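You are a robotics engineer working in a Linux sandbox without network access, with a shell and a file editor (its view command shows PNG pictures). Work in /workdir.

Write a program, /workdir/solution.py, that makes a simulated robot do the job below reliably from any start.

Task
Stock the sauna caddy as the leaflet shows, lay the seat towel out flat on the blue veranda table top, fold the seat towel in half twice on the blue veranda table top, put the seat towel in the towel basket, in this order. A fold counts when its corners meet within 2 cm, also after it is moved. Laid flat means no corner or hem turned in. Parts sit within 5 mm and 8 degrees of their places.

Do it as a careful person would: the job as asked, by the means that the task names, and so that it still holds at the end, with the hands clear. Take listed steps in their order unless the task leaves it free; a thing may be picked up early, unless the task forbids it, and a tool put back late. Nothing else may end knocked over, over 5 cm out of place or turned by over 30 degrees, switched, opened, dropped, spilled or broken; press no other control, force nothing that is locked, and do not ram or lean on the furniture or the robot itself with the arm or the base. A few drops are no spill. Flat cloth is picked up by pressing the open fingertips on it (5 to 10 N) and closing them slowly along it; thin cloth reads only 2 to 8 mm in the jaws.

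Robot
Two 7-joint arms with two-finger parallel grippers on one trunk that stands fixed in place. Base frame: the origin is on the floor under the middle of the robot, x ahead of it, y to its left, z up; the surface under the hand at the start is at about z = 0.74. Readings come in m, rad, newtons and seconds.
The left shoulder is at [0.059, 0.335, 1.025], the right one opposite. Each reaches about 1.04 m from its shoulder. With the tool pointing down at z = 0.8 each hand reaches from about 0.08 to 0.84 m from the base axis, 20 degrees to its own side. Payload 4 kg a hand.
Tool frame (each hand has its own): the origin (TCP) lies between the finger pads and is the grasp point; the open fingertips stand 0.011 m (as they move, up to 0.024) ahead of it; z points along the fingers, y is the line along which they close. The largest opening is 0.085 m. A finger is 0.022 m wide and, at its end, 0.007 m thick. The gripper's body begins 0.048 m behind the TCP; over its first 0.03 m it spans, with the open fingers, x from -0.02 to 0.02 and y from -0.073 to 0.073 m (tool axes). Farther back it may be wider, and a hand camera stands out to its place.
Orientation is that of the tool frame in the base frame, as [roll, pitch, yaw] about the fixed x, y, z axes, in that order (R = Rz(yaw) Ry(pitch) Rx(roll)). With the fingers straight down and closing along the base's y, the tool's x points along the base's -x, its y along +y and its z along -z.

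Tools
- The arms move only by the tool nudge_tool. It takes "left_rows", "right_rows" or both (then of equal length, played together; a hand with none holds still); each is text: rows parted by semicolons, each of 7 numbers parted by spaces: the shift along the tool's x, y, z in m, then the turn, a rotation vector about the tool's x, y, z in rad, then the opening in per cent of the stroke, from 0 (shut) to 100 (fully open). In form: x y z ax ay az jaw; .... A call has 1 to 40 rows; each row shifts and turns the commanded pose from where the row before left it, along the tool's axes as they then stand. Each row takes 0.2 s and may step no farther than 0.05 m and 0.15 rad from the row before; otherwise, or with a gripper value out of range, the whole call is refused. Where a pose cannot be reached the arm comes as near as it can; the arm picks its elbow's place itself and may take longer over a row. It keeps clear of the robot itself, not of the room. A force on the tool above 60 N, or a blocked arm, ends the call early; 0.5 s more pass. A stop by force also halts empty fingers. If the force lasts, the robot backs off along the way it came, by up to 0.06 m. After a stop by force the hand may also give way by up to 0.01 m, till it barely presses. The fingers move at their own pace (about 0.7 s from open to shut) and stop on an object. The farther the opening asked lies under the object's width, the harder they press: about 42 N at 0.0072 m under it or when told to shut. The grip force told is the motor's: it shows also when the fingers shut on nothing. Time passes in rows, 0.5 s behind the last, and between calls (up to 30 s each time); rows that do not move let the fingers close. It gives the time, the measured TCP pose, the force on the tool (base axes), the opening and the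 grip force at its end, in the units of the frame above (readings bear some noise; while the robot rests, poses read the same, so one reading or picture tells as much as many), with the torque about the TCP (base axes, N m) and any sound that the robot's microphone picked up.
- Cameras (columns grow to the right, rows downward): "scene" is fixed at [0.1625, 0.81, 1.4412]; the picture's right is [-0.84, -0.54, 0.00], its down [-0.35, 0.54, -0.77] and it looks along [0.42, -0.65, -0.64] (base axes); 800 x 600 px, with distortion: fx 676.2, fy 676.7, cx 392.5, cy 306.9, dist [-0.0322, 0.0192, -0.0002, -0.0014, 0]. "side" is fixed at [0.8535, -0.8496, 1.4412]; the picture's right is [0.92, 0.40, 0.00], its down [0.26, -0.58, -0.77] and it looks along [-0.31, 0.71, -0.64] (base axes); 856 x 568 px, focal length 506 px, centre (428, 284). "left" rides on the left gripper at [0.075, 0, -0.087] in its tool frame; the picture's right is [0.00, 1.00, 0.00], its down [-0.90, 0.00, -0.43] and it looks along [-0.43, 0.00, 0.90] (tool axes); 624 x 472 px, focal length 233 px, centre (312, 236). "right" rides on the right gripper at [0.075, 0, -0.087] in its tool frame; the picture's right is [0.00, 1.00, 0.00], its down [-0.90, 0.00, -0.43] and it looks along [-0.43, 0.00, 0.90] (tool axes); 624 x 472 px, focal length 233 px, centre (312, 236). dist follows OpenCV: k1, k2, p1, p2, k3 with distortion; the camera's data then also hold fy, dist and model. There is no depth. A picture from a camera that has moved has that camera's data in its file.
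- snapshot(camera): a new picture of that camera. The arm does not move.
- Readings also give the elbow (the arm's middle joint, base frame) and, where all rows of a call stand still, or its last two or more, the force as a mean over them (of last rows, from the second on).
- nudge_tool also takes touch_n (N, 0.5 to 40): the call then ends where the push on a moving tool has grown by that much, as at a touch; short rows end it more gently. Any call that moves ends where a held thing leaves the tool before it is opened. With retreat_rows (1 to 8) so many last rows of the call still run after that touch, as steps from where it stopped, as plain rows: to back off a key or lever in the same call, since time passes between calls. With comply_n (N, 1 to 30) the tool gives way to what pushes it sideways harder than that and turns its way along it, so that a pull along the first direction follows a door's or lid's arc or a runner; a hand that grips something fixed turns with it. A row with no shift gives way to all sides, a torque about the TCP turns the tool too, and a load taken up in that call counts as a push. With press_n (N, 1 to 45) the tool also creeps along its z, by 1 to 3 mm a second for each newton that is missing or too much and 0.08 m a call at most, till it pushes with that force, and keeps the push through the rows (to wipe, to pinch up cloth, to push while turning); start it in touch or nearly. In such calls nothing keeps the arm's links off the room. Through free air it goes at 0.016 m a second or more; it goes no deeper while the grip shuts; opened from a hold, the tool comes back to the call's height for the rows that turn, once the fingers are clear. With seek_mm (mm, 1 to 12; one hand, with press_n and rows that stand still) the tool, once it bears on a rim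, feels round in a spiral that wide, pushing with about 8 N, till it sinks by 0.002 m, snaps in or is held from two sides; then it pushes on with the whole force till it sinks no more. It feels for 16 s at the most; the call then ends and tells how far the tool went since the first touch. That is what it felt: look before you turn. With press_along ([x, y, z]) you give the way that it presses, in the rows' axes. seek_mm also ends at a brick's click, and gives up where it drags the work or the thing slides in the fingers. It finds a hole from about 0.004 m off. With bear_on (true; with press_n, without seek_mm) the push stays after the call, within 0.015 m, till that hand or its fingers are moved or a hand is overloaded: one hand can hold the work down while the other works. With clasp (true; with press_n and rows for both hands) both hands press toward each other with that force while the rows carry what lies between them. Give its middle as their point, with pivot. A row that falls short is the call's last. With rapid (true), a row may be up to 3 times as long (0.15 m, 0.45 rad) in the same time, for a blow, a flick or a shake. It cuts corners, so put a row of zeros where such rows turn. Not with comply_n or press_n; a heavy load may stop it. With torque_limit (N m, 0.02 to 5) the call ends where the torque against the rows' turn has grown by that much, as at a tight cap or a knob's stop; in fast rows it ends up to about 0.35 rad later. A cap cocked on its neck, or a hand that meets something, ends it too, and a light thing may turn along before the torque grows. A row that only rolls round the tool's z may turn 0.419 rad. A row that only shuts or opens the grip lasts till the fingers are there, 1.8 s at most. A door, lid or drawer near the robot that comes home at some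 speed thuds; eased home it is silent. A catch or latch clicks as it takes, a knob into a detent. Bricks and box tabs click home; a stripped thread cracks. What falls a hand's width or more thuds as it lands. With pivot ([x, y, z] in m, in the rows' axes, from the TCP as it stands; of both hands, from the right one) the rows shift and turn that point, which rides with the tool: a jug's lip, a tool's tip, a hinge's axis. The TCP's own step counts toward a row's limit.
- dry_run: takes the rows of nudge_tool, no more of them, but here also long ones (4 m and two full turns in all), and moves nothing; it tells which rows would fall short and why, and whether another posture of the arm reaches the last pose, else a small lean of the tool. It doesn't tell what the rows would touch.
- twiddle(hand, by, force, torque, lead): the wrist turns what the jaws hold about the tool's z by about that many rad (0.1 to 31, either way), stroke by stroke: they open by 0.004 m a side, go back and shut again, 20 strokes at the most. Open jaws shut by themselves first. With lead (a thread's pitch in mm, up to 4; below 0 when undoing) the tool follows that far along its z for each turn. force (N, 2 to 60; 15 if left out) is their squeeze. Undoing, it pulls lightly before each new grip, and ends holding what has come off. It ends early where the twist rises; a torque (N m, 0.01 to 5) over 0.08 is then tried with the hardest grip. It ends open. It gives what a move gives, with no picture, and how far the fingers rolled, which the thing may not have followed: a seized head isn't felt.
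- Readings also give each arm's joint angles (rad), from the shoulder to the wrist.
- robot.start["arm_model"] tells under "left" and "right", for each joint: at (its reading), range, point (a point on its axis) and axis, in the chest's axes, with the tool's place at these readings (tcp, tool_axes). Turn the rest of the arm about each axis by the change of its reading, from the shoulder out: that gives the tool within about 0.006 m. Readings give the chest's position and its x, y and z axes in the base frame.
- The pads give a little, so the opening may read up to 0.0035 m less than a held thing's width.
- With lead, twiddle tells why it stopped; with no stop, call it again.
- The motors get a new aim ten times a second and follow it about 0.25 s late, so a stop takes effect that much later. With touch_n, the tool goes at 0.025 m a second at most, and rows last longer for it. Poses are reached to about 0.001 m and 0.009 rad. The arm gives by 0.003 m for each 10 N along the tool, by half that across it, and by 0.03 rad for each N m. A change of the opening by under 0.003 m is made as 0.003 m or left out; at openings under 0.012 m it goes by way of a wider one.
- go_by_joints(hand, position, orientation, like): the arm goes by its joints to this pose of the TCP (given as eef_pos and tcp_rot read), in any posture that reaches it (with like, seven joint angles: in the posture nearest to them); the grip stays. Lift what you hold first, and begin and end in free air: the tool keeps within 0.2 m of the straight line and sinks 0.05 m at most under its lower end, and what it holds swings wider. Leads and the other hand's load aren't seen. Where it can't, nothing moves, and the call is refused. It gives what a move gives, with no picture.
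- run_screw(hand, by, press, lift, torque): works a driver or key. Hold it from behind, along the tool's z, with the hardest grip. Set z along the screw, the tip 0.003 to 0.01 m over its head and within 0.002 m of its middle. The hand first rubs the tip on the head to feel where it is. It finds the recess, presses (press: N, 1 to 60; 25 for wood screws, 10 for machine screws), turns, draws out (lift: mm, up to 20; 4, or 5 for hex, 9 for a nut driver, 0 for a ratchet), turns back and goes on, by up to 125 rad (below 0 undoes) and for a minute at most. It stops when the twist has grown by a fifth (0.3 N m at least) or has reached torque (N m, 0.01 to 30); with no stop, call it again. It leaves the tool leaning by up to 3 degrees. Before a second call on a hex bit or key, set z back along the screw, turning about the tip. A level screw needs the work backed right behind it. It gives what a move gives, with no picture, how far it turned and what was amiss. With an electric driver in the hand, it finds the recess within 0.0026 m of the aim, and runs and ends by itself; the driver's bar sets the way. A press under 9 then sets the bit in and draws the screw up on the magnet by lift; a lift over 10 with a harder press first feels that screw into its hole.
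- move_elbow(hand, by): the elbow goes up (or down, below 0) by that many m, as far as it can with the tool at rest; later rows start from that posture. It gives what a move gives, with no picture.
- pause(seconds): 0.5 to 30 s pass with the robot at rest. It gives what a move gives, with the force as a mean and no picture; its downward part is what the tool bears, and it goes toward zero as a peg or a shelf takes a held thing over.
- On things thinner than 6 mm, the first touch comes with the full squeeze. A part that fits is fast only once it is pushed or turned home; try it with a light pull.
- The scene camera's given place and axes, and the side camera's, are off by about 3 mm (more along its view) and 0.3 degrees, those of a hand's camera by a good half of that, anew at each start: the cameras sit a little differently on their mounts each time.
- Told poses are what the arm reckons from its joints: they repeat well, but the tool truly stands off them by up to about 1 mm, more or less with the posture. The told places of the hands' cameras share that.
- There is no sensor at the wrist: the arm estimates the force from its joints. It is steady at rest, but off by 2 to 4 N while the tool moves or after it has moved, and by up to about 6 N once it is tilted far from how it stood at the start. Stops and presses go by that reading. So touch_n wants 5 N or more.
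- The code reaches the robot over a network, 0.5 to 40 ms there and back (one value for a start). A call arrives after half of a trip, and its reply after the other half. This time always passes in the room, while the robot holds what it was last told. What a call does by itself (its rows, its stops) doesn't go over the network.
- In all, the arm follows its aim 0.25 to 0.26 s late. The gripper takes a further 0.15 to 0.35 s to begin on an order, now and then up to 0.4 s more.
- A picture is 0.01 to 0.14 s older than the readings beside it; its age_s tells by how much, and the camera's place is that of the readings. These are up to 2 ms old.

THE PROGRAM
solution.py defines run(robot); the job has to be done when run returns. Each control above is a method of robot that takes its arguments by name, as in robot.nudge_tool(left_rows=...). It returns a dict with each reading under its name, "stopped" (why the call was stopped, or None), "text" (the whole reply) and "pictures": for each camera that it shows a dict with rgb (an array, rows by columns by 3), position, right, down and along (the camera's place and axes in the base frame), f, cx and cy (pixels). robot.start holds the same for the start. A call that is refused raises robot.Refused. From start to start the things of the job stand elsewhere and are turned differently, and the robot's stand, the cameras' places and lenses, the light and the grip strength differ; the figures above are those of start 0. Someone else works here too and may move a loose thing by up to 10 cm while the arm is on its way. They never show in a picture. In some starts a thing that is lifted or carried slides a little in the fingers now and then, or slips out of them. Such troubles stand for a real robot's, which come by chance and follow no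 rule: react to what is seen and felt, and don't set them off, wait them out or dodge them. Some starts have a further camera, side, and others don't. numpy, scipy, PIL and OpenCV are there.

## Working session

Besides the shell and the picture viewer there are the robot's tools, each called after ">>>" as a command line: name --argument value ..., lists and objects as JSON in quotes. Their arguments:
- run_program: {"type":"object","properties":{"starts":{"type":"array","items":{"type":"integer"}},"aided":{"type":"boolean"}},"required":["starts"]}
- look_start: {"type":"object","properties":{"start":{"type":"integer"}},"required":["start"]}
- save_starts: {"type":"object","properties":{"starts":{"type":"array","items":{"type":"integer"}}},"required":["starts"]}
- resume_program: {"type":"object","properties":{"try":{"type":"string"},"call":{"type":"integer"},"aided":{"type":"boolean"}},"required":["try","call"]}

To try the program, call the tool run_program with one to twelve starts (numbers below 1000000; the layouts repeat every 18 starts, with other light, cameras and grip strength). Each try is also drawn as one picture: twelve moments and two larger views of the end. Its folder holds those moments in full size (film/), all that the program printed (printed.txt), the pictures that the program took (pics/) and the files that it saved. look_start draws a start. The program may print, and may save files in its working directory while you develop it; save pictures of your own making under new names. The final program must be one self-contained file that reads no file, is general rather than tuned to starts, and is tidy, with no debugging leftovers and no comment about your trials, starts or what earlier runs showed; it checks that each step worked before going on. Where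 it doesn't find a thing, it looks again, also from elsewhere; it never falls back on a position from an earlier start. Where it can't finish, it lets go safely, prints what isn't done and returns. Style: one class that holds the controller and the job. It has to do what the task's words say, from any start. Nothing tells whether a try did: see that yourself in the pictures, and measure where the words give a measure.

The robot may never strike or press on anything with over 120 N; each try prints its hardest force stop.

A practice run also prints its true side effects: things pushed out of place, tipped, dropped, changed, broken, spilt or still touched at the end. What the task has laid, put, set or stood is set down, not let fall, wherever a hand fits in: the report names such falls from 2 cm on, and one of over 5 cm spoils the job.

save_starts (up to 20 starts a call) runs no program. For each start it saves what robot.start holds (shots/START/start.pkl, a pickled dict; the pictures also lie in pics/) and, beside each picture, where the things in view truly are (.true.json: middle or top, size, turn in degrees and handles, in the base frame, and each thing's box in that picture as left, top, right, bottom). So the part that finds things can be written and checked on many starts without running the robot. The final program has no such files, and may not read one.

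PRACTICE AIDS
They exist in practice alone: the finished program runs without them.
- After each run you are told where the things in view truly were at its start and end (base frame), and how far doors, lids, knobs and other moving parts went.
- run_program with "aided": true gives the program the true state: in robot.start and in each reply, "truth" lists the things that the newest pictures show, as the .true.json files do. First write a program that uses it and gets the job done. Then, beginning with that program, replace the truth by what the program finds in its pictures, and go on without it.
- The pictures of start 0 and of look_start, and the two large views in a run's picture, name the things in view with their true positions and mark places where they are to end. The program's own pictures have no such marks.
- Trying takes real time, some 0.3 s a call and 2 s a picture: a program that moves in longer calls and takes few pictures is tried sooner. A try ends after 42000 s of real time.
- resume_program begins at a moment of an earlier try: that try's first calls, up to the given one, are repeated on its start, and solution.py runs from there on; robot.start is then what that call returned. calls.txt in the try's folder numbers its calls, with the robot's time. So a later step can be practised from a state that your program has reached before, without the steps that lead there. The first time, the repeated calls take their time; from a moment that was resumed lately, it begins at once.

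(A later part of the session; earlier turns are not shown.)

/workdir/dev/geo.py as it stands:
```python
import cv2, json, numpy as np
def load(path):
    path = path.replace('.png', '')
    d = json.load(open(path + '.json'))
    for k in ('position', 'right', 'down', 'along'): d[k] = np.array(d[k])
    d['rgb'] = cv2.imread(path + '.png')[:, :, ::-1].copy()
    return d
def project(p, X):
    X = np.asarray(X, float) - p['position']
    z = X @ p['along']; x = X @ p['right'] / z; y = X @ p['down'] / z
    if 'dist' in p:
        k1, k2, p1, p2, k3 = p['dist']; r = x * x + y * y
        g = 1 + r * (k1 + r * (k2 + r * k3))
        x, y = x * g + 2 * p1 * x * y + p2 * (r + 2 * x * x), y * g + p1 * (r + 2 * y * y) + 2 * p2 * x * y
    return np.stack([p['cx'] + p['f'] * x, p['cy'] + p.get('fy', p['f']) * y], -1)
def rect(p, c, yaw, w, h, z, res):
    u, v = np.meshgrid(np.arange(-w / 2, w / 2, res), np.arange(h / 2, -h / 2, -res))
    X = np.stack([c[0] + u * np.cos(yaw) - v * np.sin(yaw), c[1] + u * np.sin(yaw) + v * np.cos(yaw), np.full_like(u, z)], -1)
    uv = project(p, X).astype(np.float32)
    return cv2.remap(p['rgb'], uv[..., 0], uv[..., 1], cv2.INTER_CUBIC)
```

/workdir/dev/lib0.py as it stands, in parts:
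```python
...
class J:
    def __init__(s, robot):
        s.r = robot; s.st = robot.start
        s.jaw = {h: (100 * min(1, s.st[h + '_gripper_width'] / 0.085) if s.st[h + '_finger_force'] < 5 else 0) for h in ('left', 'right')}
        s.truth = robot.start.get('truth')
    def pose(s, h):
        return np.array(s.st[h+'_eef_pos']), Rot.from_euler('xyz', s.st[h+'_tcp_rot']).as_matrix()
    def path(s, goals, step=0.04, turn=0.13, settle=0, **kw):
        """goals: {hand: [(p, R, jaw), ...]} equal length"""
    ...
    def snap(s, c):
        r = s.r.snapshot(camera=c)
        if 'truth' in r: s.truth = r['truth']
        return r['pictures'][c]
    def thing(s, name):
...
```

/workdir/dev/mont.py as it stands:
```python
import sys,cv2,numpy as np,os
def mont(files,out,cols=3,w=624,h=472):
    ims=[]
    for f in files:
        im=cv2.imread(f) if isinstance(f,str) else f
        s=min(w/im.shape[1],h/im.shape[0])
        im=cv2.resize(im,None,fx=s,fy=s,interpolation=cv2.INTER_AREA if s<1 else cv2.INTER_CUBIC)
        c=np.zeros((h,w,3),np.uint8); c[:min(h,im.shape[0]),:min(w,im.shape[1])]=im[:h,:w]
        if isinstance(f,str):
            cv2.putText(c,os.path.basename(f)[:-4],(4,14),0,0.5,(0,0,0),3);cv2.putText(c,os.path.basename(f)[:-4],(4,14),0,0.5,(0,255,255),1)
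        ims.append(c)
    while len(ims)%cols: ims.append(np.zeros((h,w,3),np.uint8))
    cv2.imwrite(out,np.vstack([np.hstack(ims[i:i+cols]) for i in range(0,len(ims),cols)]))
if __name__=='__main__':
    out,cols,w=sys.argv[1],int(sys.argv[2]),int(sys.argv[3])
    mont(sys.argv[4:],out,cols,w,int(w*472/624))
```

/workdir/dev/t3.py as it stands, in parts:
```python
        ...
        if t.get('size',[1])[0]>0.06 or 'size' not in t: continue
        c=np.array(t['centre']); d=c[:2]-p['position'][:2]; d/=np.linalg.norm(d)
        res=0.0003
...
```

View /workdir/v/a.png

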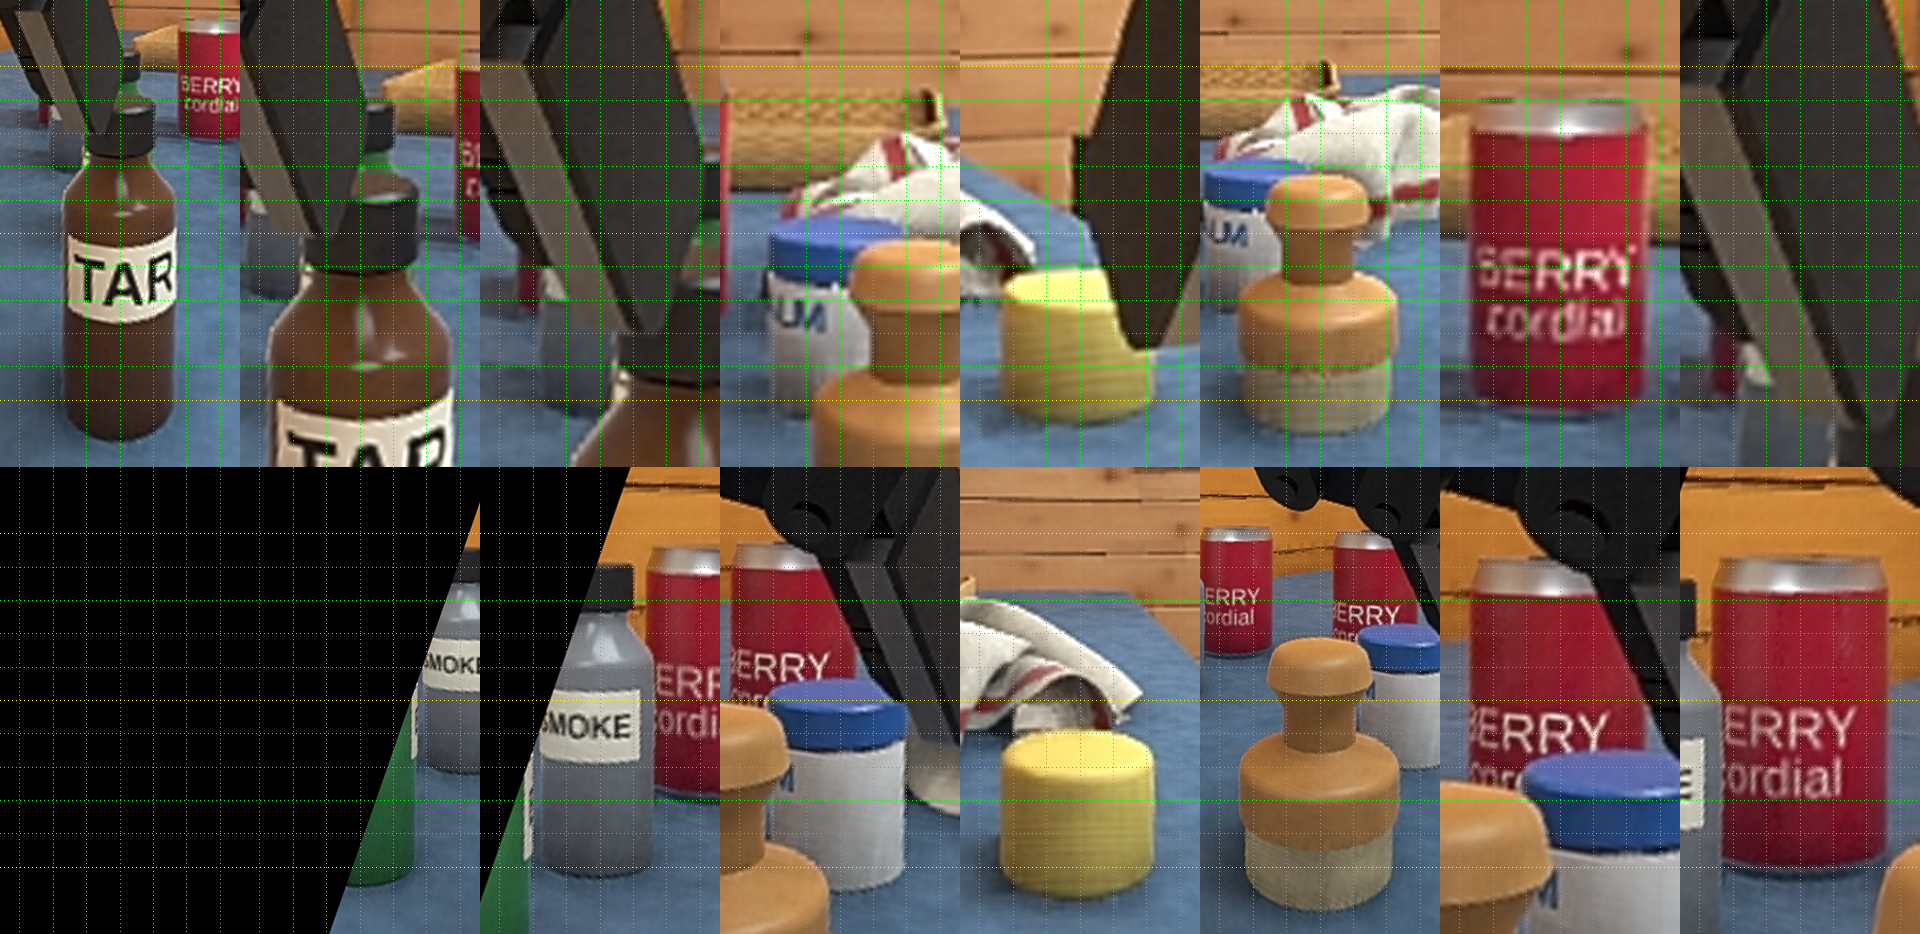

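```bash
cd /workdir; cat > dev/core.py <<'EOF'
"""Stock the sauna caddy, then spread the seat towel, fold it twice and put it in its basket."""
from collections import namedtuple

import cv2
import numpy as np
from scipy.optimize import least_squares
from scipy.spatial.transform import Rotation

TABLE = 0.74
STROKE = 0.085
UP = np.array([0.0, 0.0, 1.0])
SIDE = {"left": 1.0, "right": -1.0}
SHOULDER = {"left": np.array([0.06, 0.335, 1.025]), "right": np.array([0.06, -0.335, 1.025])}
POSTURE = [-0.2, 0.35, -0.5, 1.45, 0.2, 1.4, 2.4]

# A hand's pose. At yaw 0 the fingers close along y and the camera is on the robot's side;
# pitch leans the fingers away from the camera, roll leans them to the left.
Pose = namedtuple("Pose", "x y z yaw pitch roll gap", defaults=(0.0, 0.0, STROKE))

# A round part: its outline as (radius, height) from the foot up, the colour of each stretch of the
# outline and of the top, the height of the fingertips on it, and its hole in the caddy's axes.
Part = namedtuple("Part", "name outline colours tips hole")
CAN = ((0.024, 0), (0.0265, 0.004), (0.0265, 0.083), (0.024, 0.092))
BOTTLE = ((0.017, 0), (0.017, 0.033), (0.017, 0.055), (0.017, 0.063), (0.0105, 0.074), (0.0115, 0.077), (0.0115, 0.09))
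POT = ((0.0205, 0), (0.0205, 0.04), (0.021, 0.041), (0.021, 0.052))
SOAP = ((0.022, 0), (0.023, 0.002), (0.023, 0.034), (0.0215, 0.036))
BRUSH = ((0.0225, 0), (0.0225, 0.015), (0.024, 0.017), (0.024, 0.03), (0.011, 0.037), (0.011, 0.052),
         (0.0155, 0.054), (0.0155, 0.062), (0.012, 0.066))
PARTS = (  # in the leaflet's order
    Part("first can", CAN, (None, "red", None, "metal"), 0.05, (-0.035, 0.12)),
    Part("second can", CAN, (None, "red", None, "metal"), 0.05, (0.035, 0.12)),
    Part("green bottle", BOTTLE, ("green", None, "green", "green", None, "black", "black"), 0.036, (0.035, 0.043)),
    Part("brown bottle", BOTTLE, ("brown", None, "brown", "brown", None, "black", "black"), 0.036, (-0.035, 0.043)),
    Part("balm pot", POT, ("white", None, "blue", "blue"), 0.026, (0.035, -0.034)),
    Part("grey bottle", BOTTLE, ("grey", None, "grey", "grey", None, "black", "black"), 0.036, (-0.035, -0.034)),
    Part("soap", SOAP, (None, "yellow", None, "yellow"), 0.0215, (-0.035, -0.111)),
    Part("brush", BRUSH, (None,) + ("wood",) * 8, 0.0215, (0.035, -0.111)),
)
CADDY_SIZE = (0.144, 0.32)
CADDY_TOP = TABLE + 0.022
CADDY_FLOOR = TABLE + 0.004
HOLE_PLAY = 0.0015
TALLEST = TABLE + 0.096


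def spin(angle):
    """The matrix that turns plane vectors by an angle."""
    c, s = np.cos(angle), np.sin(angle)
    return np.array([[c, -s], [s, c]])


def heading(angle):
    return np.stack([np.cos(angle), np.sin(angle)], -1)


def bearing(vector):
    return np.arctan2(vector[1], vector[0])


def wrap(angle):
    return (angle + np.pi) % (2 * np.pi) - np.pi


def unit(vectors):
    return vectors / np.maximum(np.linalg.norm(vectors, axis=-1, keepdims=True), 1e-12)


def raised(points, z):
    """Plane points as space points at a height."""
    points = np.asarray(points, float)
    return np.concatenate([points, np.broadcast_to(z, points.shape[:-1])[..., None]], -1)


def tool_axes(pose):
    return Rotation.from_euler("ZYX", [pose.yaw, -pose.pitch, pose.roll]).as_matrix() * [-1, 1, -1]


def tip_reach(gap):
    """How far the fingertips stand ahead of the grasp point."""
    return np.sqrt(0.057 ** 2 - (max(gap, 0.0) / 2 - 0.005) ** 2) - 0.0325


def hand_boxes(gap):
    """The hand as boxes (low corner, high corner) in the tool's axes; the first six are the fingers."""
    tip, half = tip_reach(gap), max(gap, 0.0) / 2
    finger = [((-0.011, half, tip - 0.042), (0.011, half + 0.015, tip)),
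              ((-0.02, half + 0.004, tip - 0.062), (0.02, half + 0.034, tip - 0.04)),
              ((-0.02, 0.0, -0.1), (0.02, 0.058 + half / 3, -0.048))]
    mirrored = [((a[0], -b[1], a[2]), (b[0], -a[1], b[2])) for a, b in finger]
    body = [((-0.058, -0.025, -0.12), (0.0, 0.025, -0.079)), ((-0.04, -0.04, -0.2), (0.04, 0.04, -0.098)),
            ((0.066, -0.016, -0.115), (0.102, 0.016, -0.079)), ((0.0, -0.047, -0.175), (0.082, 0.047, -0.132))]
    return np.array(finger + mirrored + body)


def box_points(boxes, spacing):
    """Points that fill boxes, corners included."""
    clouds = []
    for low, high in boxes:
        ticks = [np.linspace(a, b, 2 + int((b - a) / spacing)) for a, b in zip(low, high)]
        clouds.append(np.stack(np.meshgrid(*ticks), -1).reshape(-1, 3))
    return np.vstack(clouds)


def radius(part):
    return max(r for r, _ in part.outline)


def height(part):
    return part.outline[-1][1]


def project(view, points):
    """Pixels (column, row) of space points."""
    local = (points - view["origin"]) @ view["axes"].T
    return view["centre"] + view["f"] * local[..., :2] / np.maximum(local[..., 2:], 1e-3)


def on_plane(view, pixels, z):
    """Where the sight lines through pixels meet a level plane."""
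    rays = raised((np.asarray(pixels, float) - view["centre"]) / view["f"], 1.0) @ view["axes"]
    return (view["origin"] + rays * (z - view["origin"][2]) / rays[..., 2:])[..., :2]


def sample(image, pixels):
    """An image's values at pixels; zero outside it."""
    flat = np.ascontiguousarray(pixels, np.float32).reshape(-1, 2)
    rows = -(-len(flat) // 1024)
    grid = np.resize(flat, (rows, 1024, 2))
    values = cv2.remap(image, grid, None, cv2.INTER_LINEAR, borderMode=cv2.BORDER_CONSTANT)
    return values.reshape(rows * 1024, -1)[:len(flat)].reshape(pixels.shape[:-1] + image.shape[2:])


def plane_grid(low, high, cell):
    """Plane points whose first index runs along x and whose second along y."""
    return np.stack(np.meshgrid(np.arange(low[0], high[0], cell), np.arange(low[1], high[1], cell), indexing="ij"), -1)


def remounted(view, mount):
    """The view with its camera shifted and turned on its mount."""
    told_origin, told_axes = view["told"]
    return dict(view, origin=told_origin + mount[:3] @ told_axes,
                axes=Rotation.from_rotvec(mount[3:]).as_matrix() @ told_axes)


def image_normals(view, points, tangents):
    """Pixels of points on an edge, and the edge's normals in the picture."""
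    pixels = project(view, points)
    along = unit(project(view, points + 1e-4 * tangents) - pixels)
    return pixels, along[:, ::-1] * [-1, 1]


def caddy_edges():
    """Points on the edges of the caddy's top, and tangents that have the wood on their left."""
    points, tangents = [], []
    corners = np.array([(-1, -1), (1, -1), (1, 1), (-1, 1)]) * CADDY_SIZE / 2
    for a, b in zip(corners, np.roll(corners, -1, 0)):
        shares = np.linspace(0.04, 0.96, int(np.linalg.norm(b - a) / 0.008))[:, None]
        points.append(a + shares * (b - a))
        tangents.append(unit(b - a) + 0 * shares)
    angles = np.linspace(0, 2 * np.pi, 24, endpoint=False)
    for part in PARTS:
        points.append(part.hole + (radius(part) + HOLE_PLAY) * heading(angles))
        tangents.append(heading(angles - np.pi / 2))
    return np.vstack(points), np.vstack(tangents)


def placed(frame, points):
    """Points given in the axes of a frame (x, y, yaw), in the base frame."""
    return frame[:2] + np.asarray(points) @ spin(frame[2]).T


def part_contour(part, foot, axis, eye):
    """The edges of a part that show from an eye point: points and tangents."""
    r, h = np.array(part.outline).T
    toward = eye - foot
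    across = toward - axis * (toward @ axis)
    u = unit(across + 1e-9 * np.cross(axis, [0.3, 0.5, 0.8]))
    v = np.cross(axis, u)
    points, tangents = [], []
    angles = np.linspace(0, 2 * np.pi, 40, endpoint=False)[:, None]
    ring, round_ring = np.cos(angles) * u + np.sin(angles) * v, np.cos(angles) * v - np.sin(angles) * u
    slopes = np.arctan2(np.diff(r), np.diff(h))
    for i in range(len(r)):
        if i in (0, len(r) - 1) or slopes[i - 1] - slopes[i] > 0.2:
            points.append(foot + h[i] * axis + r[i] * ring)
            tangents.append(round_ring)
    for i in np.flatnonzero((np.abs(slopes) < 0.05) & (np.diff(h) > 0.005)):
        if np.linalg.norm(across) > r[i]:
            graze = np.arccos(r[i] / np.linalg.norm(across))
            levels = np.arange(h[i] + 0.002, h[i + 1], 0.004)[:, None]
            for angle in (graze, -graze):
                points.append(foot + levels * axis + r[i] * (np.cos(angle) * u + np.sin(angle) * v))
                tangents.append(axis + 0 * levels)
    points, tangents = np.vstack(points), np.vstack(tangents)
    sight = points[:, None] - foot + np.linspace(0.001, 0.1, 50)[:, None] * unit(eye - points)[:, None]
    level = sight @ axis
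    spread = np.linalg.norm(sight - level[..., None] * axis, axis=-1)
    shown = ~np.any(spread < np.interp(level, h, r, left=0, right=0) - 0.0004, axis=1)
    return points[shown], tangents[shown]


def edge_support(view, points, tangents, shifts):
    """How well an outline, moved by each of the shifts, lies on the picture's edges (0 to 1)."""
    _, normals = image_normals(view, points, tangents)
    pixels = project(view, points + shifts[:, None])
    gx, gy = sample(view["gx"], pixels), sample(view["gy"], pixels)
    across = np.linalg.norm(gx * normals[:, :1] + gy * normals[:, 1:], axis=-1)
    along = np.linalg.norm(gx * normals[:, 1:] - gy * normals[:, :1], axis=-1)
    strength = np.maximum(across - along, 0)
    free = sample(view["free"], pixels)
    return (free * strength / (strength + 0.04)).sum(1) / np.maximum(free.sum(1), 0.4 * len(points))


def best_shift(view, points, tangents, directions, span):
    """The shift in two directions, up to a span, that lays an outline best on the edges, and its support."""
    shift = np.zeros(3)
    for reach, cell in ((span, max(span / 12, 0.0008)), (max(span / 10, 0.001), 0.0002)):
        ticks = np.arange(-int(reach / cell), int(reach / cell) + 1) * cell
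        shifts = shift + np.stack(np.meshgrid(ticks, ticks), -1).reshape(-1, 2) @ directions
        support = edge_support(view, points, tangents, shifts)
        shift = shifts[np.argmax(support)]
    return shift, support.max()


class SaunaJob:
    """The controller of both arms and the job that they do."""

    def __init__(self, robot):
        self.robot = robot
        self.state = robot.start
        self.mount = {hand: np.zeros(6) for hand in SIDE}
        self.goal = {hand: Pose(0, 0, 0, 0.0) for hand in SIDE}
        for hand in SIDE:
            self.resync(hand)
        self.caddy = None
        self.leaflet = None
        self.basket = None
        self.loose = {}
        self.stocked = []

    # ---- arms ----

    def tool(self, hand):
        """The measured place and axes of a tool."""
        return (np.array(self.state[hand + "_eef_pos"]),
                Rotation.from_euler("xyz", self.state[hand + "_tcp_rot"]).as_matrix())

    def width(self, hand):
        return self.state[hand + "_gripper_width"]

    def resync(self, hand):
        """Take the measured pose as the hand's goal."""
        place, axes = self.tool(hand)
        yaw, pitch, roll = Rotation.from_matrix(axes * [-1, 1, -1]).as_euler("ZYX")
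        old = self.goal[hand]
        self.goal[hand] = Pose(*place, old.yaw + wrap(yaw - old.yaw), -pitch, roll, old.gap)

    def move(self, paths, pace=0.045, rest=0, **options):
        """Lead each hand of `paths` through its list of poses. Returns whether nothing stopped them."""
        rows = {hand: [] for hand in paths}
        at = {hand: self.tool(hand) for hand in paths}
        for leg in zip(*paths.values()):
            ends = dict(zip(paths, leg))
            count = max(int(np.ceil(max(np.linalg.norm(end[:3] - at[hand][0]) / pace,
                                        np.linalg.norm(np.subtract(end, self.goal[hand])[3:6]) / 0.12, 1)))
                        for hand, end in ends.items())
            for hand, end in ends.items():
                begin = np.array(self.goal[hand])
                begin[:3] = at[hand][0]
                for share in np.arange(1, count + 1) / count:
                    pose = Pose(*(begin + share * (end - begin)))
                    place, axes = at[hand]
                    at[hand] = np.array(pose[:3]), tool_axes(pose)
                    step = np.r_[(at[hand][0] - place) @ axes, Rotation.from_matrix(axes.T @ at[hand][1]).as_rotvec()]
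                    rows[hand].append((step, end.gap))
                self.goal[hand] = end
        for hand in paths:
            rows[hand] += [(np.zeros(6), self.goal[hand].gap)] * rest
        for first in range(0, len(rows[hand]), 40):
            texts = {hand + "_rows": "; ".join(" ".join(f"{v:.5f}" for v in step) + f" {100 * np.clip(gap / STROKE, 0, 1):.1f}"
                                               for step, gap in rows[hand][first:first + 40]) for hand in paths}
            self.state = self.robot.nudge_tool(**texts, **options)
            if self.state["stopped"]:
                break
        for hand in paths:
            place, axes = self.tool(hand)
            if (self.state["stopped"] or np.linalg.norm(place - at[hand][0]) > 0.01
                    or Rotation.from_matrix(axes.T @ at[hand][1]).magnitude() > 0.025):
                self.resync(hand)
        return not self.state["stopped"]

    def go(self, hand, *poses, **options):
        return self.move({hand: poses}, **options)

    def set_gap(self, hand, gap, rest=1):
        """Move only the fingers."""
        self.goal[hand] = self.goal[hand]._replace(gap=gap)
        row = f"0 0 0 0 0 0 {100 * np.clip(gap / STROKE, 0, 1):.1f}"
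        self.state = self.robot.nudge_tool(**{hand + "_rows": "; ".join([row] * (1 + rest))})

    def wrist_yaw(self, hand, place, yaw):
        """The turn equal to yaw that the wrist can reach at a place, and how far it is from the wrist's ends."""
        azimuth = bearing(np.subtract(place[:2], SHOULDER[hand][:2]))
        wound = (SIDE[hand] * (yaw - azimuth) + 0.3) % (2 * np.pi) - 0.3
        return azimuth + SIDE[hand] * wound, min(wound - 0.12, 5.45 - wound)

    def spare_reach(self, hand, pose):
        """How much farther the arm could stretch at a pose."""
        wrist = pose[:3] - 0.31 * tool_axes(pose)[:, 2]
        return 0.728 - np.linalg.norm(wrist - SHOULDER[hand])

    def park_pose(self, hand):
        return Pose(0.4, 0.3 * SIDE[hand], 1.12, 0.2 * SIDE[hand], gap=self.goal[hand].gap)

    def home(self, hand):
        """Go to the parking place in the usual posture."""
        pose = self.park_pose(hand)
        if self.goal[hand].z < 1.05:
            self.go(hand, self.goal[hand]._replace(z=1.05))
        self.state = self.robot.go_by_joints(hand=hand, position=list(pose[:3]), like=POSTURE,
                                             orientation=Rotation.from_matrix(tool_axes(pose)).as_euler("xyz").tolist())
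        self.goal[hand] = pose
        self.resync(hand)

    # ---- pictures ----

    def look(self, hand):
        """A picture from a hand's camera, with its gradients and a mask of what the fingers leave free."""
        picture = self.robot.snapshot(camera=hand)["pictures"][hand]
        return self.make_view(hand, picture, self.tool(hand), self.width(hand))

    def make_view(self, hand, picture, tool, gap):
        rgb = np.asarray(picture["rgb"], np.float32) / 255
        told = np.array(picture["position"]), np.array([picture[key] for key in ("right", "down", "along")])
        view = remounted(dict(hand=hand, rgb=rgb, told=told, f=picture["f"], tool=tool,
                              centre=np.array([picture["cx"], picture["cy"]]) - 0.5), self.mount[hand])
        soft = cv2.GaussianBlur(np.sqrt(rgb), (0, 0), 0.7)
        view["gx"], view["gy"] = (cv2.Sobel(soft, cv2.CV_32F, *order) / 8 for order in ((1, 0), (0, 1)))
        free = np.ones(rgb.shape[:2], np.float32)
        for box in hand_boxes(gap)[:6]:
            corners = project(view, tool[0] + box_points([box], 1.0) @ tool[1].T)
            cv2.fillConvexPoly(free, cv2.convexHull(corners.astype(np.int32)), 0)
        view["free"] = cv2.erode(free, np.ones((9, 9), np.uint8), borderType=cv2.BORDER_CONSTANT, borderValue=0)
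        return view

    # ---- the caddy ----

    def spot_caddy(self, view):
        """The caddy's frame by a match of its light top and dark holes, and how good the match is."""
        cell = 0.004
        grid = plane_grid(view["origin"][:2] - 0.6, view["origin"][:2] + 0.6, cell)
        pixels = project(view, raised(grid, CADDY_TOP))
        red = np.sqrt(cv2.GaussianBlur(view["rgb"][..., 0], (0, 0), 1.0))
        free = sample(view["free"], pixels)
        image = free * sample(red, pixels) + (1 - free) * 0.6
        patch = plane_grid((-0.184, -0.184), (0.186, 0.186), cell)
        best = (-1.0, None)
        for yaw in np.arange(0, 2 * np.pi, np.pi / 36):
            local = patch @ spin(yaw)
            outside = (np.abs(local) - np.array(CADDY_SIZE) / 2).max(-1)
            wood = outside < 0
            for part in PARTS:
                wood &= np.linalg.norm(local - part.hole, axis=-1) > radius(part) + HOLE_PLAY
            counted = (outside < 0.012).astype(np.float32)
            stencil = counted * (wood - wood.sum() / counted.sum()).astype(np.float32)
            total, squares = (cv2.filter2D(values, -1, counted) for values in (image, image ** 2))
            spread = np.sqrt(np.maximum(squares - total ** 2 / counted.sum(), 0) + 0.002 * counted.sum())
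            match = cv2.filter2D(image, -1, stencil) / (spread * np.linalg.norm(stencil))
            peak = np.unravel_index(np.argmax(match), match.shape)
            if match[peak] > best[0]:
                best = match[peak], np.r_[grid[peak], yaw]
        return best[1], best[0]

    def caddy_hits(self, view, frame, reach):
        """Where the caddy's edges show near their expected pixels: indices, pixels and normals."""
        points, tangents = caddy_edges()
        pixels, normals = image_normals(view, raised(placed(frame, points), CADDY_TOP), raised(tangents @ spin(frame[2]).T, 0))
        offsets = np.arange(-reach - 1, reach + 1.01, 0.5)
        lines = pixels[:, None] + offsets[:, None] * normals[:, None]
        profile = sample(cv2.GaussianBlur(view["rgb"][..., 0], (0, 0), 0.6), lines)
        fall = profile[:, :-2] - profile[:, 2:]
        peak = 1 + np.argmax(fall[:, 1:-1], axis=1)
        before, at, after = (fall[np.arange(len(fall)), peak + k] for k in (-1, 0, 1))
        offset = offsets[peak + 1] + 0.25 * np.clip((after - before) / np.maximum(2 * at - before - after, 1e-6), -1, 1)
        clear = sample(view["free"], lines).min(1) > 0.5
        found = np.flatnonzero(clear & (at > 0.02) & (at >= before) & (at >= after))
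        return found, (pixels + offset[:, None] * normals)[found], normals[found], clear.sum()

    def fit_caddy(self, views, frame, reaches=(5, 2.5, 1.5), calibrate=False):
        """Fit the caddy's frame to its edges, and the camera's mount too if asked. Returns frame and support."""
        hand, points = views[0]["hand"], caddy_edges()[0]
        values = np.r_[frame, 0.0, self.mount[hand]]
        free = 10 if calibrate else 4
        doubt = np.r_[0.02, 0.02, 0.2, 0.3, [0.002] * 3, [0.004] * 3]
        expected = np.r_[frame, np.zeros(7)]

        def misses(trial, hits):
            trial = np.r_[trial, values[free:]]
            rims = raised(placed(trial, points), CADDY_TOP)
            gaps = [((project(remounted(view, trial[4:]), rims[found]) - pixels) * normals).sum(1) + trial[3]
                    for view, (found, pixels, normals, _) in zip(views, hits)]
            return np.concatenate(gaps + [0.3 * ((trial - expected) / doubt)[:free]])

        for reach in reaches:
            hits = [self.caddy_hits(remounted(view, values[4:]), values, reach) for view in views]
            fit = least_squares(misses, values[:free], args=(hits,), loss="cauchy", f_scale=reach / 4,
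                                x_scale=doubt[:free], max_nfev=15)
            values[:free] = fit.x
        support = np.sum(np.abs(fit.fun[:-free]) < 0.7) / max(sum(hit[3] for hit in hits), 60)
        if calibrate and support > 0.6:
            self.mount[hand] = values[4:]
        return values[:3], support

    def calibrate(self):
        """See the caddy from three sides, to learn its place and how the left camera truly sits."""
        views = []
        base = self.wrist_yaw("left", self.caddy, bearing(self.caddy[:2] - SHOULDER["left"][:2]) + 0.25)[0]
        for turn, z in ((0.0, 0.97), (1.5, 0.92), (3.0, 0.95)):
            self.go("left", Pose(*self.caddy[:2], z, base + turn), rest=2)
            views.append(self.look("left"))
        self.caddy, support = self.fit_caddy(views, self.caddy, (8, 4, 2, 1.5), calibrate=True)
        return support

    # ---- picking and placing ----

    def obstacles(self, spared):
        """All but one part, as upright posts: rows of x, y, radius, top."""
        posts = [(*place, radius(part), TABLE + height(part)) for part, place in self.loose.items() if part != spared]
        posts += [(*placed(self.caddy, part.hole), radius(part), CADDY_FLOOR + height(part))
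                  for part in self.stocked if part != spared]
        if self.leaflet is not None:
            face = plane_grid((0.0, -0.21), (0.181, 0.211), 0.015).reshape(-1, 2)
            posts += list(np.c_[placed(self.leaflet, face), np.full(len(face), 0.01), TABLE + 0.015 + 1.45 * face[:, 0]])
        return np.array(posts).reshape(-1, 4)

    def clearance(self, pose, cloud, posts):
        """The least distance between a hand's points at a pose and the posts."""
        points = pose[:3] + cloud @ tool_axes(pose).T
        beside = np.linalg.norm(points[:, None, :2] - posts[:, :2], axis=-1) - posts[:, 2]
        return np.maximum(beside, points[:, None, 2] - posts[:, 3]).min(initial=1.0)

    def plan_grip(self, part, foot, pitches, play):
        """The pose in which the left hand best holds a part that stands at a place."""
        gap = 2 * radius(part) + 2 * play
        cloud = np.vstack([box_points(hand_boxes(gap)[:6], 0.012), box_points(hand_boxes(gap)[6:], 0.025)])
        posts = self.obstacles(part)
        posts = posts[np.linalg.norm(posts[:, :2] - foot[:2], axis=1) < 0.2]
        best = (-np.inf, None)
        for pitch in pitches:
            level = foot[2] + part.tips + 0.011 * abs(np.sin(pitch)) + tip_reach(2 * radius(part)) * np.cos(pitch)
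            for angle in np.arange(0, 2 * np.pi, np.pi / 24):
                yaw, slack = self.wrist_yaw("left", foot, angle)
                pose = Pose(*foot[:2], level, yaw, pitch, 0.0, gap)
                spare = self.spare_reach("left", pose._replace(z=level + TALLEST + 0.02 - TABLE))
                if slack > 0 and spare > 0:
                    merit = (min(self.clearance(pose, cloud, posts), 0.018) - 0.012 * abs(pitch)
                             - 0.0008 * abs(yaw - self.goal["left"].yaw) - 0.0004 * abs(yaw - 1.5))
                    if merit > best[0]:
                        best = merit, pose
        return best[1]

    def locate_part(self, view, part, foot, span):
        """Refine the foot of an upright part by its edges. Returns foot and support."""
        shift, support = best_shift(view, *part_contour(part, foot, UP, view["origin"]), np.eye(3)[:2], span)
        return foot + shift, support


def run(robot):
    pass
EOF
cat > dev/t4.py <<'EOF'
import sys,pickle,glob,time; sys.path.insert(0,'/workdir/dev')
from core import *
class R: pass
for s in (6,15):
    r=R(); r.start=pickle.load(open(f'shots/{s}/start.pkl','rb'))
    j=SaunaJob(r)
    L=pickle.load(open(f'runs/004_start{s}/log.pkl','rb'))
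    V=[j.make_view(c,p,pose,0.085) for tag,c,p,pose,truth in L]
    t=time.time(); f,m=j.spot_caddy(V[0]); print(f,np.degrees(f[2]),m,time.time()-t)
    f,sup=j.fit_caddy([V[0]],f); print(f,sup)
    for v in V[5:8]: print(j.fit_caddy([v],f))
    t=time.time(); f,sup=j.fit_caddy(V[5:8],f,(8,4,2,1.5),True); print(f,sup,np.round(j.mount['left']*1000,2),time.time()-t)
    V=[j.make_view(c,p,pose,0.085) for tag,c,p,pose,truth in L]
    for v in V:
        if v['hand']=='left': print(j.fit_caddy([v],f))
    print([t for t in L[0][4] if t['name']=='sauna caddy'])
v=V[5]; cv2.imwrite('v/a.png',(v['rgb']*(0.5+0.5*v['free'][...,None])+0.3*(1-v['free'][...,None]))[...,::-1]*255)
EOF
python3 dev/t4.py
```

```text
[0.4503     0.4511     4.71238898] 270.0 0.7686026 0.8735702037811279
[0.45078591 0.44951888 4.68765446] 0.9415584415584416
(array([0.45267261, 0.44913364, 4.68592027]), np.float64(0.4967532467532468))
(array([0.45381309, 0.44992333, 4.68815011]), np.float64(0.487012987012987))
(array([0.45180077, 0.45152601, 4.69043891]), np.float64(0.4902597402597403))
[0.45232363 0.45015568 4.68560123] 1.0 [ 0.53 -1.65  4.13  2.72 -1.81 -4.02] 0.05245351791381836
(array([0.45274859, 0.45042687, 4.68611264]), np.float64(1.0))
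(array([0.45278979, 0.45007425, 4.68627033]), np.float64(1.0))
(array([0.45275715, 0.45030815, 4.68656826]), np.float64(1.0))
(array([0.45219622, 0.45015539, 4.68549513]), np.float64(1.0))
(array([0.45251129, 0.45026289, 4.68567271]), np.float64(1.0))
(array([0.45231451, 0.45004661, 4.68588147]), np.float64(1.0))
[{'name': 'sauna caddy', 'centre': [0.452, 0.451, 0.751], 'size': [0.144, 0.32, 0.022], 'yaw': -91.0, 'tilt': 0, 'foot_top_z': [0.74, 0.762]}]
[0.5692     0.4232     5.41052068] 310.0 0.7318635 0.9468462467193604
[0.56793232 0.4229736  5.41685615] 0.42207792207792205
(array([0.56761229, 0.42280228, 5.41723802]), np.float64(0.40264026402640263))
(array([0.56858025, 0.42497586, 5.41711161]), np.float64(0.4155844155844156))
(array([0.56667534, 0.42609734, 5.41702533]), np.float64(0.42524916943521596))
[0.56713148 0.42452974 5.41772441] 0.4226125137211855 [0. 0. 0. 0. 0. 0.] 0.07770752906799316
(array([0.56786647, 0.42292575, 5.41718679]), np.float64(0.4318181818181818))
(array([0.567943  , 0.42329519, 5.4161922 ]), np.float64(0.378839590443686))
(array([0.56830597, 0.42343637, 5.41755499]), np.float64(0.42657342657342656))
(array([0.56756971, 0.4227661 , 5.41719317]), np.float64(0.39933993399339934))
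(array([0.5685385 , 0.4249424 , 5.41723881]), np.float64(0.41883116883116883))
(array([0.56667794, 0.42610703, 5.41697069]), np.float64(0.42524916943521596))
[{'name': 'sauna caddy', 'centre': [0.575, 0.432, 0.751], 'size': [0.144, 0.32, 0.022], 'yaw': 130.0, 'tilt': 0, 'foot_top_z': [0.74, 0.762]}][ WARN:0@3.054] global loadsave.cpp:1063 imwrite_ Unsupported depth image for selected encoder is fallbacked to CV_8U.
```

View /workdir/v/a.png

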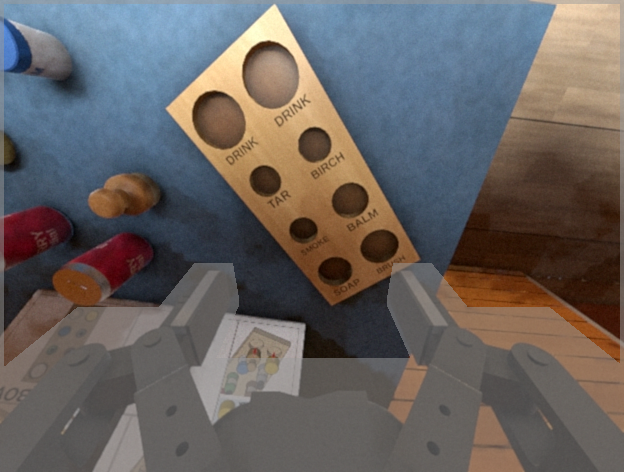

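```bash
cd /workdir; df -h . | tail -1; python3 - <<'EOF'
s=open('dev/core.py').read()
s=s.replace("[0.002] * 3, [0.004] * 3]","0.002, 0.002, 0.004, [0.004] * 3]")
s=s.replace('''    def calibrate(self):''','''    def find_caddy(self, view):
        """The caddy's frame in a picture, tried both ways round, and its support."""
        frame = self.spot_caddy(view)[0]
        flipped = np.r_[placed(frame, (0, 0.009)), frame[2] + np.pi]
        return max((self.fit_caddy([view], guess) for guess in (frame, flipped)), key=lambda fit: fit[1])

    def calibrate(self):''')
s=s.replace('''

def run(robot):
    pass
''','''
    def pick(self, part):
        foot = raised(self.loose[part], TABLE)
        grip = self.plan_grip(part, foot, (0.0, 0.2, -0.2, 0.35, -0.35), 0.008)
        hover = grip._replace(z=TALLEST + 0.045 + 0.04 * abs(grip.pitch))
        now = self.goal["left"]
        self.go("left", now._replace(z=max(now.z, hover.z)), hover, rest=1)
        seen, support = self.locate_part(self.look("left"), part, foot, 0.015)
        self.note("hover", part.name, np.round(grip, 3), np.round((seen - foot) * 1000, 1), round(support, 2))
        if support < 0.3:
            return None
        grip = grip._replace(x=seen[0], y=seen[1])
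        self.go("left", grip._replace(z=hover.z - 0.015))
        if not self.go("left", grip, touch_n=8):
            self.go("left", hover)
            return None
        again, support = self.locate_part(self.look("left"), part, seen, 0.008)
        self.note("low", np.round((again - seen) * 1000, 1), round(support, 2), np.round((self.tool("left")[0] - grip[:3]) * 1000, 1))
        self.set_gap("left", 2 * radius(part) - 0.006)
        self.note("shut", self.width("left"), self.state["left_finger_force"])
        if abs(self.width("left") - 2 * radius(part)) > 0.0045:
            self.set_gap("left", grip.gap)
            self.go("left", hover)
            return None
        return self.goal["left"]

    def held_part(self, view, part, pitch):
        place, axes = view["tool"]
        drop = part.tips + 0.011 * abs(np.sin(pitch)) + tip_reach(2 * radius(part)) * np.cos(pitch)
        foot = place - drop * UP
        shift, support = best_shift(view, *part_contour(part, foot, UP, view["origin"]), axes.T[[0, 2]], 0.012)
        return shift, support

    def stock(self, part, grip):
        hole = raised(placed(self.caddy, part.hole), CADDY_FLOOR)
        seat = self.plan_grip(part, hole, (grip.pitch,), 0.004)._replace(gap=grip.gap)
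        lift = TALLEST + 0.015 - TABLE
        self.go("left", grip._replace(z=grip.z + lift))
        shift, support = self.held_part(self.look("left"), part, grip.pitch)
        self.note("lifted", self.width("left"), np.round(shift @ self.tool("left")[1] * 1000, 1), round(support, 2))
        self.go("left", seat._replace(z=grip.z + lift), rest=1)
        view = self.look("left")
        shift, support = self.held_part(view, part, grip.pitch)
        caddy, fit = self.fit_caddy([view], self.caddy)
        self.note("above", self.width("left"), np.round(shift @ self.tool("left")[1] * 1000, 1), round(support, 2), np.round((caddy - self.caddy) * 1000, 1), round(fit, 2))
        if abs(self.width("left") - 2 * radius(part)) > 0.0045:
            return False
        self.go("left", seat._replace(z=seat.z + 0.03), rest=1)
        view = self.look("left")
        shift, support = self.held_part(view, part, grip.pitch)
        caddy, fit = self.fit_caddy([view], self.caddy, (3, 1.5))
        self.note("over", self.width("left"), np.round(shift @ self.tool("left")[1] * 1000, 1), round(support, 2), np.round((caddy - self.caddy) * 1000, 1), round(fit, 2))
        x, y = placed(caddy, part.hole) - shift[:2]
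        seat = seat._replace(x=x, y=y)
        self.go("left", seat._replace(z=seat.z + 0.024), rest=1)
        self.go("left", seat._replace(z=seat.z - 0.004), touch_n=6)
        self.note("down", np.round((self.tool("left")[0] - seat[:3]) * 1000, 1), self.state["left_ft_force"], self.state["stopped"])
        self.look("left")
        self.set_gap("left", 2 * radius(part) + 0.008)
        self.go("left", self.goal["left"]._replace(z=TALLEST + 0.045 + 0.04 * abs(grip.pitch)))
        seen, support = self.locate_part(self.look("left"), part, hole, 0.008)
        self.note("after", np.round((seen - hole) * 1000, 1), round(support, 2))
        return True


def run(robot):
    pass
''')
open('dev/core.py','w').write(s)
EOF
cat > dev/devjob.py <<'EOF'
import sys, pickle, time, json, traceback
sys.path.insert(0, '/workdir/dev')
from core import *
import core
np.set_printoptions(suppress=True, linewidth=200, precision=4)
NAMES = {'first can': 'berry cordial can', 'second can': 'berry cordial can', 'green bottle': 'green scent bottle', 'brown bottle': 'brown scent bottle',
         'grey bottle': 'grey scent bottle', 'balm pot': 'foot balm pot', 'soap': 'round yellow soap', 'brush': 'round bath brush'}

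class Spy:
    """Logs every call of the robot."""
    def __init__(s, robot):
        s._r = robot; s.start = robot.start; s.Refused = robot.Refused; s.n = 0; s.truth = robot.start.get('truth'); s.t = robot.start.get('t', 0)
        s.f = open('log.txt', 'w', buffering=1); s.t0 = time.time()
    def __getattr__(s, name):
        fn = getattr(s._r, name)
        def call(**kw):
            r = fn(**kw); s.n += 1
            if r.get('truth') and (name == 'snapshot' or not s.truth): s.truth = r['truth']
            s.t = r.get('t', s.t)
            if r.get('stopped') and 'as much as was asked' not in r['stopped']: print(f'  [{s.n}] STOP', r['stopped'][:200], file=s.f)
            for l in r['text'].split('\n'):
                if name != 'dry_run' and any(k in l for k in ('out of reach', 'sound', 'heard', 'thud', 'click')): print(f'  [{s.n}] !!', l[:200], file=s.f)
            return r
        return call

class Dev(SaunaJob):
    def __init__(s, robot):
        s.views = []
        super().__init__(Spy(robot))
    def note(s, *a):
        print(f'[{s.robot.n} v{len(s.views) - 1} t{s.robot.t:.0f} r{time.time() - s.robot.t0:.0f}]', *a, file=s.robot.f)
    def look(s, hand):
        v = super().look(hand)
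        s.views.append(dict(hand=hand, tool=v['tool'], gap=s.width(hand), truth=s.robot.truth, mount=s.mount[hand].copy(), n=s.robot.n, goal=dict(s.goal),
                            tools={h: s.tool(h) for h in SIDE}, by=sys._getframe(1).f_code.co_name))
        v['index'] = len(s.views) - 1
        return v
    def save(s):
        pickle.dump(s.views, open('views.pkl', 'wb'))
    def things(s, name):
        return [t for t in s.robot.truth if t['name'] == name]
EOF
cat > dev/rd.py <<'EOF'
"""reading runs"""
import sys, glob, pickle, os
sys.path.insert(0, '/workdir/dev')
from core import *
import geo
from mont import mont
np.set_printoptions(suppress=True, linewidth=200, precision=4)
class _R: pass
def job(cls=SaunaJob):
    r = _R(); r.start = pickle.load(open('/workdir/shots/0/start.pkl', 'rb')); return cls(r)
class Run:
    def __init__(s, d, cls=SaunaJob):
        s.d = d if os.path.isdir(d) else glob.glob('/workdir/runs/' + d)[0]
        s.meta = pickle.load(open(s.d + '/views.pkl', 'rb'))
        s.files = [f for f in sorted(glob.glob(s.d + '/pics/*.png'), key=lambda f: int(os.path.basename(f).split('_')[0])) if not os.path.basename(f).startswith('000') and ('left' in f[-10:] or 'right' in f[-10:])]
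        s.files = s.files[len(s.files) - len(s.meta):]
        s.j = job(cls)
    def view(s, i):
        m = s.meta[i]; s.j.mount[m['hand']] = m['mount']
        v = s.j.make_view(m['hand'], geo.load(s.files[i]), m['tool'], m['gap']); v['meta'] = m
        return v
    def bgr(s, i):
        im = cv2.imread(s.files[i]); cv2.putText(im, f'v{i}', (4, 460), 0, 0.8, (0, 255, 255), 2); return im
if __name__ == '__main__':
    r = Run(sys.argv[1]); cols = int(sys.argv[2]); w = int(sys.argv[3]); idx = []
    for a in sys.argv[4:]:
        idx += list(range(int(a.split(':')[0]), min(len(r.meta), int(a.split(':')[1])))) if ':' in a else [int(a)]
    mont([r.bgr(i) for i in idx], '/workdir/v/a.png', cols, w, int(w * 472 / 624))
EOF
cat > solution.py <<'EOF'
import sys; sys.path.insert(0, '/workdir/dev')
from devjob import *
def refresh(j):
    j.move({'left': [j.goal['left']._replace(z=1.0)]})
    j.move({'left': [Pose(0.42, 0.22, 1.15, 0.2, 0.05)]}, rest=1)
    v = j.look('left')
    holes = [placed(j.caddy, p.hole) for p in j.stocked]
    for p in PARTS:
        if p in j.stocked: continue
        c = [t for t in j.things(NAMES[p.name]) if all(np.linalg.norm(t['centre'][:2] - h) > 0.02 for h in holes)]
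        c.sort(key=lambda t: t['centre'][0])
        if c:
            t = c[-1] if p.name == 'second can' else c[0]
            j.loose[p] = np.array(t['centre'][:2])
            if t['tilt'] > 5: j.note('TILTED', t); j.loose.pop(p)
    for t in j.things('sauna caddy leaflet'):
        yaw = np.radians(t['yaw'] + 90)
        j.leaflet = np.r_[t['centre'][:2] - 0.0965 * heading(yaw), yaw]
    return v
def run(robot):
    j = Dev(robot)
    try:
        j.home('right'); j.home('left')
        j.note(j.state['left_joint angles'], j.state['right_joint angles'])
        j.move({'left': [Pose(0.42, 0.3, 1.15, 0.2, 0.05)], 'right': [Pose(0.42, -0.2, 1.15, -0.2, 0.05)]}, rest=1)
        j.look('right')
        j.caddy, sup = j.find_caddy(j.look('left'))
        j.note('caddy', j.caddy, sup)
        j.move({'left': [Pose(0.45, j.caddy[1] - 0.28, 1.05, 0.1)], 'right': [j.park_pose('right')]}, rest=1); j.look('left')
        j.move({'left': [Pose(0.62, j.caddy[1] - 0.25, 1.03, 0.1, 0.1)]}, rest=1); j.look('left')
        j.note('calib', j.calibrate(), j.caddy, j.mount['left'] * 1000)
        refresh(j)
        for p in PARTS:
            for k in range(3):
                if p not in j.loose: break
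                g = j.pick(p)
                if g is not None and j.stock(p, g):
                    j.stocked.append(p); j.loose.pop(p); break
                j.note('FAILED'); j.set_gap('left', 0.085)
                refresh(j)
        refresh(j)
        j.note('end', j.state['left_joint angles'])
    finally:
        j.save()
EOF
```

```text
/dev/vda        252G  1.7G   80G   2% /
```

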